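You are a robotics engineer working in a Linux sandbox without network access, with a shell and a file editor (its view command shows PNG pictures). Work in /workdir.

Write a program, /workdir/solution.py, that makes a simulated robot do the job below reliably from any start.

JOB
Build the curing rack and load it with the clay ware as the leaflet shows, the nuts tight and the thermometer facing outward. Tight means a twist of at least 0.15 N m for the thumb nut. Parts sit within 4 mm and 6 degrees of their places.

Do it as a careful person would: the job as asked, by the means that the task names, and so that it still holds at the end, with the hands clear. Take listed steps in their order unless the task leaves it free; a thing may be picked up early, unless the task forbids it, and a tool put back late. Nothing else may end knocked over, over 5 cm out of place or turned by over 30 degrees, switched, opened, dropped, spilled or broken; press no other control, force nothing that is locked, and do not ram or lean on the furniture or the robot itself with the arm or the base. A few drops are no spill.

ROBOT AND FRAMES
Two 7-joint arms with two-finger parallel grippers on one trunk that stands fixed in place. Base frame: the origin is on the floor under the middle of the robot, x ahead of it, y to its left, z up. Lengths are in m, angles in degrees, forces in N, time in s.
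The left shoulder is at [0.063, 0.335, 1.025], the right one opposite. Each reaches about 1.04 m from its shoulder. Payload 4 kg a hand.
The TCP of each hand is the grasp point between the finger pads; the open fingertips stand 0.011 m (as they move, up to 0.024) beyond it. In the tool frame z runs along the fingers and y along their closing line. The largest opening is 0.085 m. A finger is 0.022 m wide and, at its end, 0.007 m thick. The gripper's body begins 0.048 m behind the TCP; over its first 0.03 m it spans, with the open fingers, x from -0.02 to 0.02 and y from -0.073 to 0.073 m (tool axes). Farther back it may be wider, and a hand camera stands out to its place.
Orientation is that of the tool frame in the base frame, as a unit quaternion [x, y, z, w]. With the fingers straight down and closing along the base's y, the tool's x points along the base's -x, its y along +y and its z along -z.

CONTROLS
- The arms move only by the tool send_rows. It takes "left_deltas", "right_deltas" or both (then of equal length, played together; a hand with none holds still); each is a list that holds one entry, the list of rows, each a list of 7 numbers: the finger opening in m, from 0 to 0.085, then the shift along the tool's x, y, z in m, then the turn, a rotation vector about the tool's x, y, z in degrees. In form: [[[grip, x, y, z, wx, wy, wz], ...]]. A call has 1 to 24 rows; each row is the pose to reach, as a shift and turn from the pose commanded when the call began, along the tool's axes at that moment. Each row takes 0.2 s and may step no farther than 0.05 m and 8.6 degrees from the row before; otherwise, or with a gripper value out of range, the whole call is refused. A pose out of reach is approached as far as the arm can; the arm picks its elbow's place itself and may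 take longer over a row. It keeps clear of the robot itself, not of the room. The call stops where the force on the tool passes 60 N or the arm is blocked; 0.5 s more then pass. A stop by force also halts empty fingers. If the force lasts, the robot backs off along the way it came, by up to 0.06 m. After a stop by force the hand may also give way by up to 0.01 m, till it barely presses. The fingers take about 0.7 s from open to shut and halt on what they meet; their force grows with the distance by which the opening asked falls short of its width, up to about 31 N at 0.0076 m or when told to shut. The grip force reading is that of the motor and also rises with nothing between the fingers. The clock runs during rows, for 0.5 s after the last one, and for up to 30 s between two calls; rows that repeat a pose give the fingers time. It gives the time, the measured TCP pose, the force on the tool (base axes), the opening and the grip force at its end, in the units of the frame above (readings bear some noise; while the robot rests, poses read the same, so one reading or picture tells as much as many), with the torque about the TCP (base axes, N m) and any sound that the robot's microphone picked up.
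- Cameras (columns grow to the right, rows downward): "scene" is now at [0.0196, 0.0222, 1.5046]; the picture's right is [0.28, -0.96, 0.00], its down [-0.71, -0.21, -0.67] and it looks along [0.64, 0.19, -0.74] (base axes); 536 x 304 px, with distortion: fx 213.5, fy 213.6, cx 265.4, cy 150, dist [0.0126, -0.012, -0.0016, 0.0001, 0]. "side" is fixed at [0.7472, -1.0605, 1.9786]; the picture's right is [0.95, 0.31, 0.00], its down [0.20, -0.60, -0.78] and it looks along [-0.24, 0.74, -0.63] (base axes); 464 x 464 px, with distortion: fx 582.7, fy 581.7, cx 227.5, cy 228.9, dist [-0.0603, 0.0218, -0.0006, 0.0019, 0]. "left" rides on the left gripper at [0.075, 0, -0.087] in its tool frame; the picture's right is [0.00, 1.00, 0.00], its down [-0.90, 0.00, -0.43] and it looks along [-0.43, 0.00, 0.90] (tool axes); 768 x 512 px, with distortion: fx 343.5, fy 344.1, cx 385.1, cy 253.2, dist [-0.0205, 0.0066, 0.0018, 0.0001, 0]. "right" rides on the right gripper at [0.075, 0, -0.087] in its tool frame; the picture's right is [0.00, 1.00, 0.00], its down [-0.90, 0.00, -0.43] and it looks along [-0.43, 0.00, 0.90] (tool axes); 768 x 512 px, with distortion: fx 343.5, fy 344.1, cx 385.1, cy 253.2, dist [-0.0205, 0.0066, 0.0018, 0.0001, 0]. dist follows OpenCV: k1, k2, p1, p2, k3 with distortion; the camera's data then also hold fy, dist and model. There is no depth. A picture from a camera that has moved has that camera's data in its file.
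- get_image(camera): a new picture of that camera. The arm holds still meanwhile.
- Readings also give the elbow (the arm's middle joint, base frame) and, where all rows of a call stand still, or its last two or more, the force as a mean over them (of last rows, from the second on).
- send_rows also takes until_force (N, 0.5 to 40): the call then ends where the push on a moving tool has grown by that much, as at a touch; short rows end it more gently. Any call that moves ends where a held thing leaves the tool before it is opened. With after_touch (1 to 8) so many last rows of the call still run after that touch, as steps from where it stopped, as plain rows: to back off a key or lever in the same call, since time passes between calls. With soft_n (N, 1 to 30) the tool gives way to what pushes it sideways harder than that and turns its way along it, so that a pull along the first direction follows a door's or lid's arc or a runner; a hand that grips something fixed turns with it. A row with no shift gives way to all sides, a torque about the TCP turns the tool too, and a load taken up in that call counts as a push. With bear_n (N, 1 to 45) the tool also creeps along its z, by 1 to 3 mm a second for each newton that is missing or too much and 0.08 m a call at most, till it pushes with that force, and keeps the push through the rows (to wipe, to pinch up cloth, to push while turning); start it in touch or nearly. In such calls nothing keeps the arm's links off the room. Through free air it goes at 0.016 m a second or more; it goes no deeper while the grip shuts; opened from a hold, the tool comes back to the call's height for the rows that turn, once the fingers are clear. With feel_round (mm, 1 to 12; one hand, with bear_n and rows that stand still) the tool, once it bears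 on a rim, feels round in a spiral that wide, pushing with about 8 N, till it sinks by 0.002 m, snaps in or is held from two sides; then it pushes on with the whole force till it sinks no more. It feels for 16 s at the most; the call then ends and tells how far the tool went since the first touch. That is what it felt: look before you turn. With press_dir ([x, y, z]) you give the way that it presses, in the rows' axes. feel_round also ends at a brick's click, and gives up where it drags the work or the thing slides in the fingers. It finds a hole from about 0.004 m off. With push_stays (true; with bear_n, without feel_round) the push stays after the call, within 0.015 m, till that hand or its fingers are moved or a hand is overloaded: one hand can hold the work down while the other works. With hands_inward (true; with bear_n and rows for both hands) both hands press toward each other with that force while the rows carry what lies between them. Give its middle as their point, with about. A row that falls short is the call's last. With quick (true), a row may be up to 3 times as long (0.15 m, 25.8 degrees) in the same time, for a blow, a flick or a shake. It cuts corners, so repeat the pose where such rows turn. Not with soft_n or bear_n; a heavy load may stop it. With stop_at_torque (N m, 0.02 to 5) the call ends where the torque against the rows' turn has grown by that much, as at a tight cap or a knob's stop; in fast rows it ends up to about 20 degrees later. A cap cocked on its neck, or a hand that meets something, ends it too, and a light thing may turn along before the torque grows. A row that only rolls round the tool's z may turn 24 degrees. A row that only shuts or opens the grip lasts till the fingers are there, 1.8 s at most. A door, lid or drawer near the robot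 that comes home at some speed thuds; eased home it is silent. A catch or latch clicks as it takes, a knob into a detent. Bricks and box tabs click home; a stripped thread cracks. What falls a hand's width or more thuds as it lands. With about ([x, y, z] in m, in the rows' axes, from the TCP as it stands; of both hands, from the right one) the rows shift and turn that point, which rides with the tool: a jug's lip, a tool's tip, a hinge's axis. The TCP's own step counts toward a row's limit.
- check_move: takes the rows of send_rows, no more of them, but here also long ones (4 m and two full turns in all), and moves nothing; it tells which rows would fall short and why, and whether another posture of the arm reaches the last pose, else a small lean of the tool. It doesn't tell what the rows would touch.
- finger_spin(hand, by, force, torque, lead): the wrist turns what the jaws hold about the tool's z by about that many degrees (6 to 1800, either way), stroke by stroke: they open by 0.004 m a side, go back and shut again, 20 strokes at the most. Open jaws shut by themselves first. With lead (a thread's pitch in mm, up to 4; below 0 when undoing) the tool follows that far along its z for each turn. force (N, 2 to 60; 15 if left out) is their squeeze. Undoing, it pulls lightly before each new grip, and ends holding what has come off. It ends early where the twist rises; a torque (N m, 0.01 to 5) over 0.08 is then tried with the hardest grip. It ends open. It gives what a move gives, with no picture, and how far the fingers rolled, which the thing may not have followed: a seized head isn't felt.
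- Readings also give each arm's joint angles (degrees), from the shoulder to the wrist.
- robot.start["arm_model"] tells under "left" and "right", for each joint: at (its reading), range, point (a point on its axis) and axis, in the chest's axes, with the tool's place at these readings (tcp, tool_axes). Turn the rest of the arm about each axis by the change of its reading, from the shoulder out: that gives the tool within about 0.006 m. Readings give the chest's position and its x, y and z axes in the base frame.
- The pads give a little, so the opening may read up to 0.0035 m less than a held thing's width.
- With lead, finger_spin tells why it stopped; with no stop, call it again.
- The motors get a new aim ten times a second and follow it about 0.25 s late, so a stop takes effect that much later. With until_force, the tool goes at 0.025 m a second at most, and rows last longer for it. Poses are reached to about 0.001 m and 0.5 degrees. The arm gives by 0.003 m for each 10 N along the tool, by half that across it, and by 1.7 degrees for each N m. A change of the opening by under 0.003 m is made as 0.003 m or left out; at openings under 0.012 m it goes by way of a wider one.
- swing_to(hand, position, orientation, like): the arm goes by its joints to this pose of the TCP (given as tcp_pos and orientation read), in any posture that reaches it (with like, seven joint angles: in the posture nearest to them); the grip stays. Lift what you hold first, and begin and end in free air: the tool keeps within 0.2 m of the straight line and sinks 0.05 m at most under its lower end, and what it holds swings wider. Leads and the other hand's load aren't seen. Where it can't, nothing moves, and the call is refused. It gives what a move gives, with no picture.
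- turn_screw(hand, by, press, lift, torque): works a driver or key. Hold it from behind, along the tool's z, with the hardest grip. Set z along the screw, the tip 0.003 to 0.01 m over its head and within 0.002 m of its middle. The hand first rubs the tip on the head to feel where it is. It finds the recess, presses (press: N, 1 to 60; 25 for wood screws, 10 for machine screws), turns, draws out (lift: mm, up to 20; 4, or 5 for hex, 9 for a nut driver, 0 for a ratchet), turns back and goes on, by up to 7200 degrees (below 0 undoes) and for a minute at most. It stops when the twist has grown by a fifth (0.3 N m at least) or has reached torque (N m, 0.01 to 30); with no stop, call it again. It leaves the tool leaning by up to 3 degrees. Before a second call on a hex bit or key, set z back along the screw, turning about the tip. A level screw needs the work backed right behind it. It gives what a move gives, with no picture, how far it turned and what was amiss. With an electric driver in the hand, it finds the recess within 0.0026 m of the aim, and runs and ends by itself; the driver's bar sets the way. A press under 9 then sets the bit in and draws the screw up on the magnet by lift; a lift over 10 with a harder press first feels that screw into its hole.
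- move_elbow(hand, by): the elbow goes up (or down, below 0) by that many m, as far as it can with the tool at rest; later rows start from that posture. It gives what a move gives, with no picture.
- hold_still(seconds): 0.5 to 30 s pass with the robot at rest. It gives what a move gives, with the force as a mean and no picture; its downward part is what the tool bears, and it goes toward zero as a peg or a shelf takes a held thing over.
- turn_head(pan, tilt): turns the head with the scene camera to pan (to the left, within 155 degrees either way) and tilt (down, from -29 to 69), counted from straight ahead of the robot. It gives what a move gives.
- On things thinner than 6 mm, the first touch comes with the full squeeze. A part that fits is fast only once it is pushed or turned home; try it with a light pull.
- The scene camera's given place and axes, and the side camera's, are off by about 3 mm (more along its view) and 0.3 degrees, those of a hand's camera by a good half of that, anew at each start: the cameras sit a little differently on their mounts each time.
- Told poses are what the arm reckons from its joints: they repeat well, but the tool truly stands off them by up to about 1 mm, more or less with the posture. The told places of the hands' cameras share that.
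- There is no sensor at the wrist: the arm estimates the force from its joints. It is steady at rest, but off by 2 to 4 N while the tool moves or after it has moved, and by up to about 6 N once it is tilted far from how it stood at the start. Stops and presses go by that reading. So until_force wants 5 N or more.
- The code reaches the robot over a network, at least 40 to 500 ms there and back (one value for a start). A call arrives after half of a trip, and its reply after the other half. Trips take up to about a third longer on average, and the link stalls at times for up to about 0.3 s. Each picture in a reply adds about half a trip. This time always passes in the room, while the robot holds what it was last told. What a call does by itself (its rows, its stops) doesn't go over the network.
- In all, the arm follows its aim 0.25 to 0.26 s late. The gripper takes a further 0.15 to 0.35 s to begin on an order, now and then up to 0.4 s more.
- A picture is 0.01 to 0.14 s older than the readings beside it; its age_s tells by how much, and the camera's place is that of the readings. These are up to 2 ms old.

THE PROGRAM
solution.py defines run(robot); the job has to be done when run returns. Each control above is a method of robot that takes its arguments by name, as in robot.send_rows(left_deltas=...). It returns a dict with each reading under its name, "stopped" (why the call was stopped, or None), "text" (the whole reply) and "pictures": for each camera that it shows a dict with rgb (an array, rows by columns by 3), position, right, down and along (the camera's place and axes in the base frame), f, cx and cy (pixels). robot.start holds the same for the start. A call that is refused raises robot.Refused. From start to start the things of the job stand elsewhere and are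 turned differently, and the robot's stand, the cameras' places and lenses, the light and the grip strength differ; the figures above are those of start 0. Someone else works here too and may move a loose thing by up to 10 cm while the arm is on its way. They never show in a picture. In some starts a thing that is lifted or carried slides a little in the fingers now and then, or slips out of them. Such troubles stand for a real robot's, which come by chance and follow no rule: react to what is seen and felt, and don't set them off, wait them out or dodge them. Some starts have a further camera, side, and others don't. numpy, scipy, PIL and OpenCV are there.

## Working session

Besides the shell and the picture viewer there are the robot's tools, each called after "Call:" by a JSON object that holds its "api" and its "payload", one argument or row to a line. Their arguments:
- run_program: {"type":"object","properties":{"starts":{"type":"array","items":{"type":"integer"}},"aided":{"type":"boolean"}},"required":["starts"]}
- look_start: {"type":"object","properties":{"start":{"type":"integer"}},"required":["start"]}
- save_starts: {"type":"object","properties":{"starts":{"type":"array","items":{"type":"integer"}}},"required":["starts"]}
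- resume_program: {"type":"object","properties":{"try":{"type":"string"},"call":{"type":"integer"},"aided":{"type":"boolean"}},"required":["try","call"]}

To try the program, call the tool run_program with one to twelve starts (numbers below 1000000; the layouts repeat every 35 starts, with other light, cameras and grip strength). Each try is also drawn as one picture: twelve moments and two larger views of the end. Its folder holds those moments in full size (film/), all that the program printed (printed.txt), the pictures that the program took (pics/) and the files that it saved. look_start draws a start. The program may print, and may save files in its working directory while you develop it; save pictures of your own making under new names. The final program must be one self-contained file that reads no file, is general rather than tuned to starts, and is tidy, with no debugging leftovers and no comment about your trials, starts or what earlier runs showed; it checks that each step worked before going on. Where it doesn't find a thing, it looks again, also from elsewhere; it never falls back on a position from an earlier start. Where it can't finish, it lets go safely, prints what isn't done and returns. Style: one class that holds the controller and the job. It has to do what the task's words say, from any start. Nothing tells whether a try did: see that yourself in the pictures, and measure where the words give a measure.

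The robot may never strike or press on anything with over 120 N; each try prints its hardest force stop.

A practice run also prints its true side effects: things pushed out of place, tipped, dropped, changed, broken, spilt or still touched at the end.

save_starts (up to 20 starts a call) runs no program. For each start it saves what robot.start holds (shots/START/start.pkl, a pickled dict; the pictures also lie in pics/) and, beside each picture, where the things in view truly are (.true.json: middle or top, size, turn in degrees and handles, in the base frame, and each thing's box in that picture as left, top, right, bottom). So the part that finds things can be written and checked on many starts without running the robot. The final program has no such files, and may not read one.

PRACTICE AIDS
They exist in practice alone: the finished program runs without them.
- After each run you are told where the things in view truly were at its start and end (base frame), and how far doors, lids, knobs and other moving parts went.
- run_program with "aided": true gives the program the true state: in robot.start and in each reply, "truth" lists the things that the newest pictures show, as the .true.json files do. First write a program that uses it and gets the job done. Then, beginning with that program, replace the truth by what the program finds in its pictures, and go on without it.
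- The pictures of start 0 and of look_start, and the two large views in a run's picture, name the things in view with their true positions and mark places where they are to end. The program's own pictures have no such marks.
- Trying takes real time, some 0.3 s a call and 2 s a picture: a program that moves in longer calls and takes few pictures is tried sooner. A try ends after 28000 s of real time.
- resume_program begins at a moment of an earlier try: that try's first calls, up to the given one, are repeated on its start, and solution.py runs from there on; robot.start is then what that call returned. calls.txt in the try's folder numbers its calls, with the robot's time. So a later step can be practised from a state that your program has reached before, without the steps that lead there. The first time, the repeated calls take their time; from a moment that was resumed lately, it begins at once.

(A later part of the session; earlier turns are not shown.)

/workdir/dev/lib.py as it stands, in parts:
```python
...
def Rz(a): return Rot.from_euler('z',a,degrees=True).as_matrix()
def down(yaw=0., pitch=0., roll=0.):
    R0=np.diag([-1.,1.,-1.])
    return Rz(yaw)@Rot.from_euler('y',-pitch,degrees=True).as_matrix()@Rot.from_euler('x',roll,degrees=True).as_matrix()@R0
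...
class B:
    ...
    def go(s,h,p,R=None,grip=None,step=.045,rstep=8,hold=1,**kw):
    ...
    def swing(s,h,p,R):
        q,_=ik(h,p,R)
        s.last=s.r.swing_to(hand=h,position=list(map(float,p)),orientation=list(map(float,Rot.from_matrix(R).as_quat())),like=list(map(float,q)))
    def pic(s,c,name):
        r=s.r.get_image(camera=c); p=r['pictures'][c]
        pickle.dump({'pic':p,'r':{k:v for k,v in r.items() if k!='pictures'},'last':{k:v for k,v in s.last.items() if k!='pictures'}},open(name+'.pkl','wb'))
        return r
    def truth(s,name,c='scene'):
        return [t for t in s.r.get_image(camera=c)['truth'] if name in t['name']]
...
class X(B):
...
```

```bash
cd /workdir/dev; cat truth.py; head -c 1500 all.txt; cat > t2.py <<'E'
from truth import *
import numpy as np
from lib import Rz
for s in range(35):
    T=truth(s); T=T if isinstance(T,list) else list(T.values())
    p=[t for t in T if 'pan' in t['name']][0]; c=np.array(p['centre']); R=Rz(p['yaw'])
    d=[]
    for a in (1,-1):
        for b in (1,-1):
            q=c+R@[a*.132,b*.063,0]; d.append((np.hypot(q[0]-.06,q[1]+.33).round(3),np.hypot(q[0]-.06,q[1]-.33).round(3)))
    print(s,c[:2],p['yaw'],'deckL %.3f'%np.hypot(c[0]-.06,c[1]-.33),'worst %.3f'%max(min(x) for x in d),'nR',sum(x[0]<.63 for x in d),[float(x[0]) for x in d])
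E
python3 t2.py
```

```text
import json,glob,numpy as np,pickle
def truth(s):
    out=[]
    for f in glob.glob(f'/workdir/shots/{s}/pics/*.true.json'):
        for t in json.load(open(f))['things']:
            if not any(o['name']==t['name'] and np.allclose(o['centre'],t['centre'],atol=.002) for o in out): out.append(t)
    return out
def start(s): return pickle.load(open(f'/workdir/shots/{s}/start.pkl','rb'))
== 0 ['scene', 'right', 'left', 'side'] [0.342, 0.1566, 1.1902] [0.3196, -0.5627, 1.1302] [16.4, 48.0] [0.0001, 0.0002, 1.025]
   blue oven pan [0.3, 0.165, 0.028] z [0.915, 0.943] (0.466,0.192,-140)
   clay beaker [0.055, 0.055, 0.052] z [0.925, 0.977] (0.467,-0.220,115) (0.601,-0.222,-91) (0.705,-0.224,-91)
   little clay pot [0.073, 0.073, 0.061] z [0.925, 0.986] (0.484,-0.084,-152) (0.603,-0.128,-91) (0.706,-0.130,-91)
   oven thermometer [0.044, 0.014, 0.067] z [0.925, 0.992] (0.731,-0.290,-91)
   square post [0.014, 0.014, 0.108] z [0.925, 1.033] (0.464,0.615,-88) (0.534,0.617,-88) (0.604,0.620,-88) (0.674,0.622,-88)
   thumb nut [0.026, 0.026, 0.015] z [0.925, 0.94] (0.486,-0.292,-91) (0.544,-0.293,-91) (0.602,-0.293,-91)
   upper deck [0.3, 0.165, 0.032] z [0.925, 0.957] (0.584,0.494,2)
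== 1 ['scene', 'right', 'left', 'side'] [0.441, 0.1286, 1.1303] [0.3623, -0.2837, 1.1659] [8.0, 47.2] [0.0001, 0.0001, 1.0248]
   blue oven pan [0.3, 0.165, 0.028] z [0.915, 0.943] (0.492,0.050,119)
   clay beaker [0.055, 0.055, 0.052] z [0.925, 0.977] (0.483,-0.321,-89) (0.587,-0.319,-89) (0.691,-0.318,-89)
   little clay pot [0.073, 0.073, 0.061] z [0.925, 0.986] (0.482,-0.227,-89) (0.586,-0.225,-89) (0.690,-0.224,-89)
   oven thermometer [0.044, 0.014, 0.067] z [0.925, 0.992] (0.719,-0.383,-89)
   square post [0.014, 0.014, 0.108] z [0.925, 1.033] (0.493,0.536,-90) (0.563,0.536,-90) (0.633,0.536,-90) (0.703,0.536,-90)
   thumb nut [0.026, 0.026, 0.015] z [0.925, 0.94] (0.474,-0.392,0 [0.466 0.192] -140.0 deckL 0.429 worst 0.557 nR 2 [0.52, 0.553, 0.782, 0.804]
1 [0.492 0.05 ] 119.0 deckL 0.515 worst 0.625 nR 3 [0.56, 0.675, 0.499, 0.625]
2 [0.514 0.23 ] 92.0 deckL 0.465 worst 0.570 nR 1 [0.791, 0.863, 0.581, 0.676]
3 [0.47  0.042] -91.0 deckL 0.501 worst 0.528 nR 3 [0.528, 0.421, 0.692, 0.614]
4 [0.463 0.059] -140.0 deckL 0.486 worst 0.593 nR 2 [0.427, 0.439, 0.691, 0.698]
5 [0.49  0.251] 174.0 deckL 0.437 worst 0.576 nR 1 [0.607, 0.725, 0.75, 0.848]
6 [0.461 0.102] 174.0 deckL 0.461 worst 0.607 nR 2 [0.465, 0.579, 0.635, 0.722]
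7 [0.537 0.088] -84.0 deckL 0.535 worst 0.626 nR 2 [0.626, 0.512, 0.765, 0.675]
8 [0.549 0.119] -93.0 deckL 0.533 worst 0.629 nR 2 [0.629, 0.528, 0.804, 0.727]
9 [0.478 0.087] -132.0 deckL 0.484 worst 0.584 nR 2 [0.467, 0.459, 0.728, 0.722]
10 [0.472 0.174] -70.0 deckL 0.441 worst 0.577 nR 1 [0.654, 0.536, 0.777, 0.68]
11 [0.549 0.161] -90.0 deckL 0.517 worst 0.629 nR 1 [0.658, 0.557, 0.832, 0.755]
12 [0.495 0.071] -67.0 deckL 0.506 worst 0.624 nR 3 [0.624, 0.499, 0.703, 0.595]
13 [0.485 0.046] 113.0 deckL 0.511 worst 0.603 nR 3 [0.568, 0.677, 0.478, 0.603]
14 [0.536 0.012] -96.0 deckL 0.572 worst 0.585 nR 2 [0.563, 0.455, 0.723, 0.642]
15 [0.526 0.008] -78.0 deckL 0.566 worst 0.598 nR 3 [0.598, 0.474, 0.693, 0.59]
16 [0.508 0.156] 107.0 deckL 0.481 worst 0.615 nR 1 [0.689, 0.786, 0.546, 0.665]
17 [0.495 0.165] -89.0 deckL 0.465 worst 0.581 nR 2 [0.619, 0.521, 0.8, 0.727]
18 [ 0.475 -0.042] 11.0 deckL 0.557 worst 0.611 nR 3 [0.651, 0.611, 0.424, 0.359]
19 [0.564 0.058] 104.0 deckL 0.573 worst 0.657 nR 1 [0.648, 0.753, 0.534, 0.657]
20 [0.549 0.005] -61.0 deckL 0.587 worst 0.658 nR 2 [0.658, 0.533, 0.68, 0.56]
21 [0.51  0.175] -83.0 deckL 0.476 worst 0.597 nR 1 [0.652, 0.545, 0.813, 0.73]
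22 [0.524 0.086] 171.0 deckL 0.524 worst 0.670 nR 2 [0.495, 0.606, 0.673, 0.758]
23 [0.469 0.048] -43.0 deckL 0.497 worst 0.638 nR 3 [0.642, 0.522, 0.625, 0.501]
24 [0.472 0.029] -89.0 deckL 0.510 worst 0.529 nR 3 [0.529, 0.418, 0.682, 0.6]
25 [ 0.465 -0.049] 44.0 deckL 0.555 worst 0.635 nR 3 [0.619, 0.635, 0.355, 0.382]
26 [0.502 0.068] -84.0 deckL 0.514 worst 0.586 nR 2 [0.586, 0.471, 0.727, 0.638]
27 [ 0.49  -0.006] 178.0 deckL 0.546 worst 0.629 nR 3 [0.398, 0.493, 0.616, 0.681]
28 [0.509 0.007] -93.0 deckL 0.553 worst 0.554 nR 3 [0.544, 0.433, 0.697, 0.614]
29 [0.473 0.11 ] -178.0 deckL 0.468 worst 0.614 nR 2 [0.468, 0.571, 0.667, 0.743]
30 [ 0.543 -0.031] -83.0 deckL 0.603 worst 0.588 nR 3 [0.588, 0.465, 0.687, 0.585]
31 [0.59  0.025] -98.0 deckL 0.611 worst 0.638 nR 2 [0.613, 0.506, 0.775, 0.693]
32 [0.521 0.138] -93.0 deckL 0.499 worst 0.612 nR 2 [0.615, 0.518, 0.799, 0.726]
33 [0.465 0.111] -40.0 deckL 0.460 worst 0.603 nR 2 [0.68, 0.558, 0.669, 0.545]
34 [0.502 0.076] 116.0 deckL 0.510 worst 0.639 nR 2 [0.595, 0.707, 0.514, 0.639]
```

```bash
cd /workdir/dev; python3 - <<'E'
import cv2,numpy as np
im=cv2.imread('../start0/pics/000_side.png'); print(im.shape)
a=cv2.imread('../runs/013_start3/film/09_345s.png'); print(a.shape)
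b=cv2.imread('../runs/013_start3/film/06_279s.png')
cv2.imwrite('a.png',np.hstack([cv2.resize(im,None,fx=2,fy=2,interpolation=cv2.INTER_CUBIC),cv2.resize(a[:a.shape[0]*3//4,a.shape[1]*4//10:a.shape[1]*8//10],(928,928),interpolation=cv2.INTER_CUBIC)]))
E
```

```text
(464, 464, 3)
(400, 640, 3)
```

View /workdir/dev/a.png

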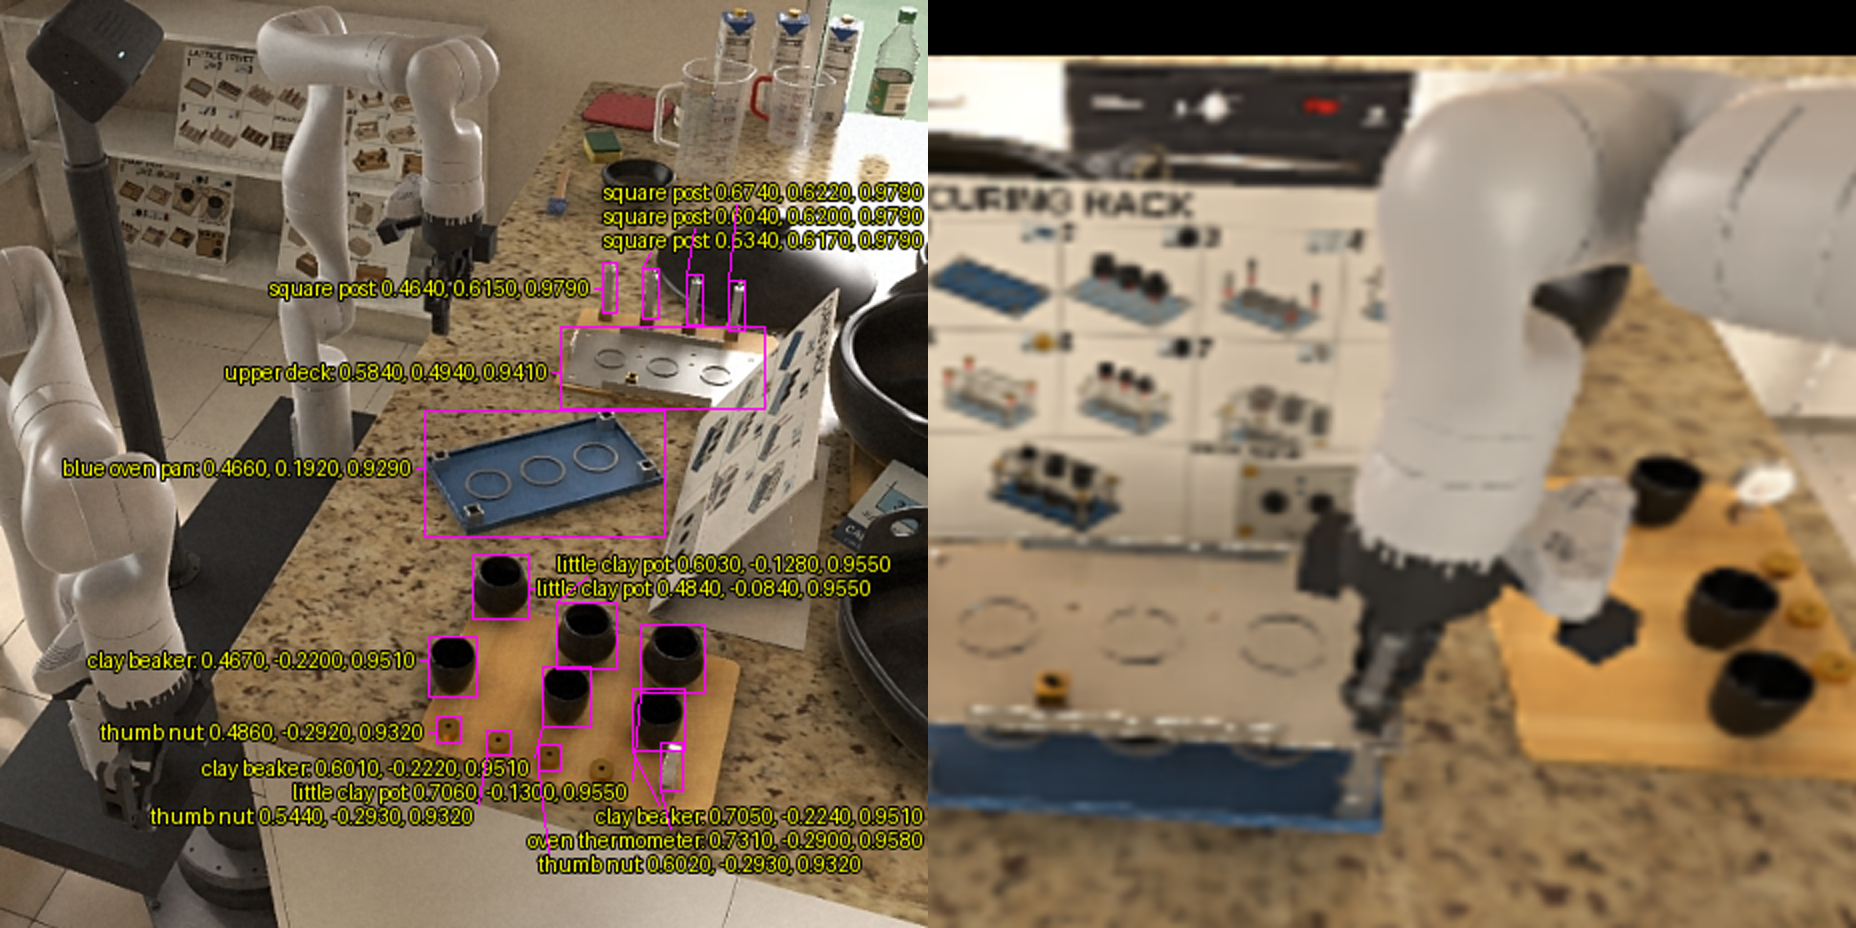

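```bash
cd /workdir; cat dev/lib.py > solution.py; cat >> solution.py <<'E'
def run(robot):
    b=X(robot)
    def at_cam(x,y,z=1.28,yaw=180,pitch=-25):
        R=down(yaw,pitch); return np.array([x,y,z])-R@MP,R
    b.swing('right',*at_cam(.42,-.32)); b.swing('left',*at_cam(.42,.48))
    b.pic('scene','scene')
    for h,L in (('right',[(.42,-.32),(.58,-.3),(.40,-.08),(.36,-.45)]),('left',[(.42,.48),(.58,.48),(.50,.15),(.33,.15)])):
        for i,(x,y) in enumerate(L):
            b.go(h,*at_cam(x,y)); b.pic(h,f'{h}{i}'); print(h,i,b.last['clock'],b.last[h+'_joint angles'],b.last['stopped'])
E
```

```text
(no output)
```

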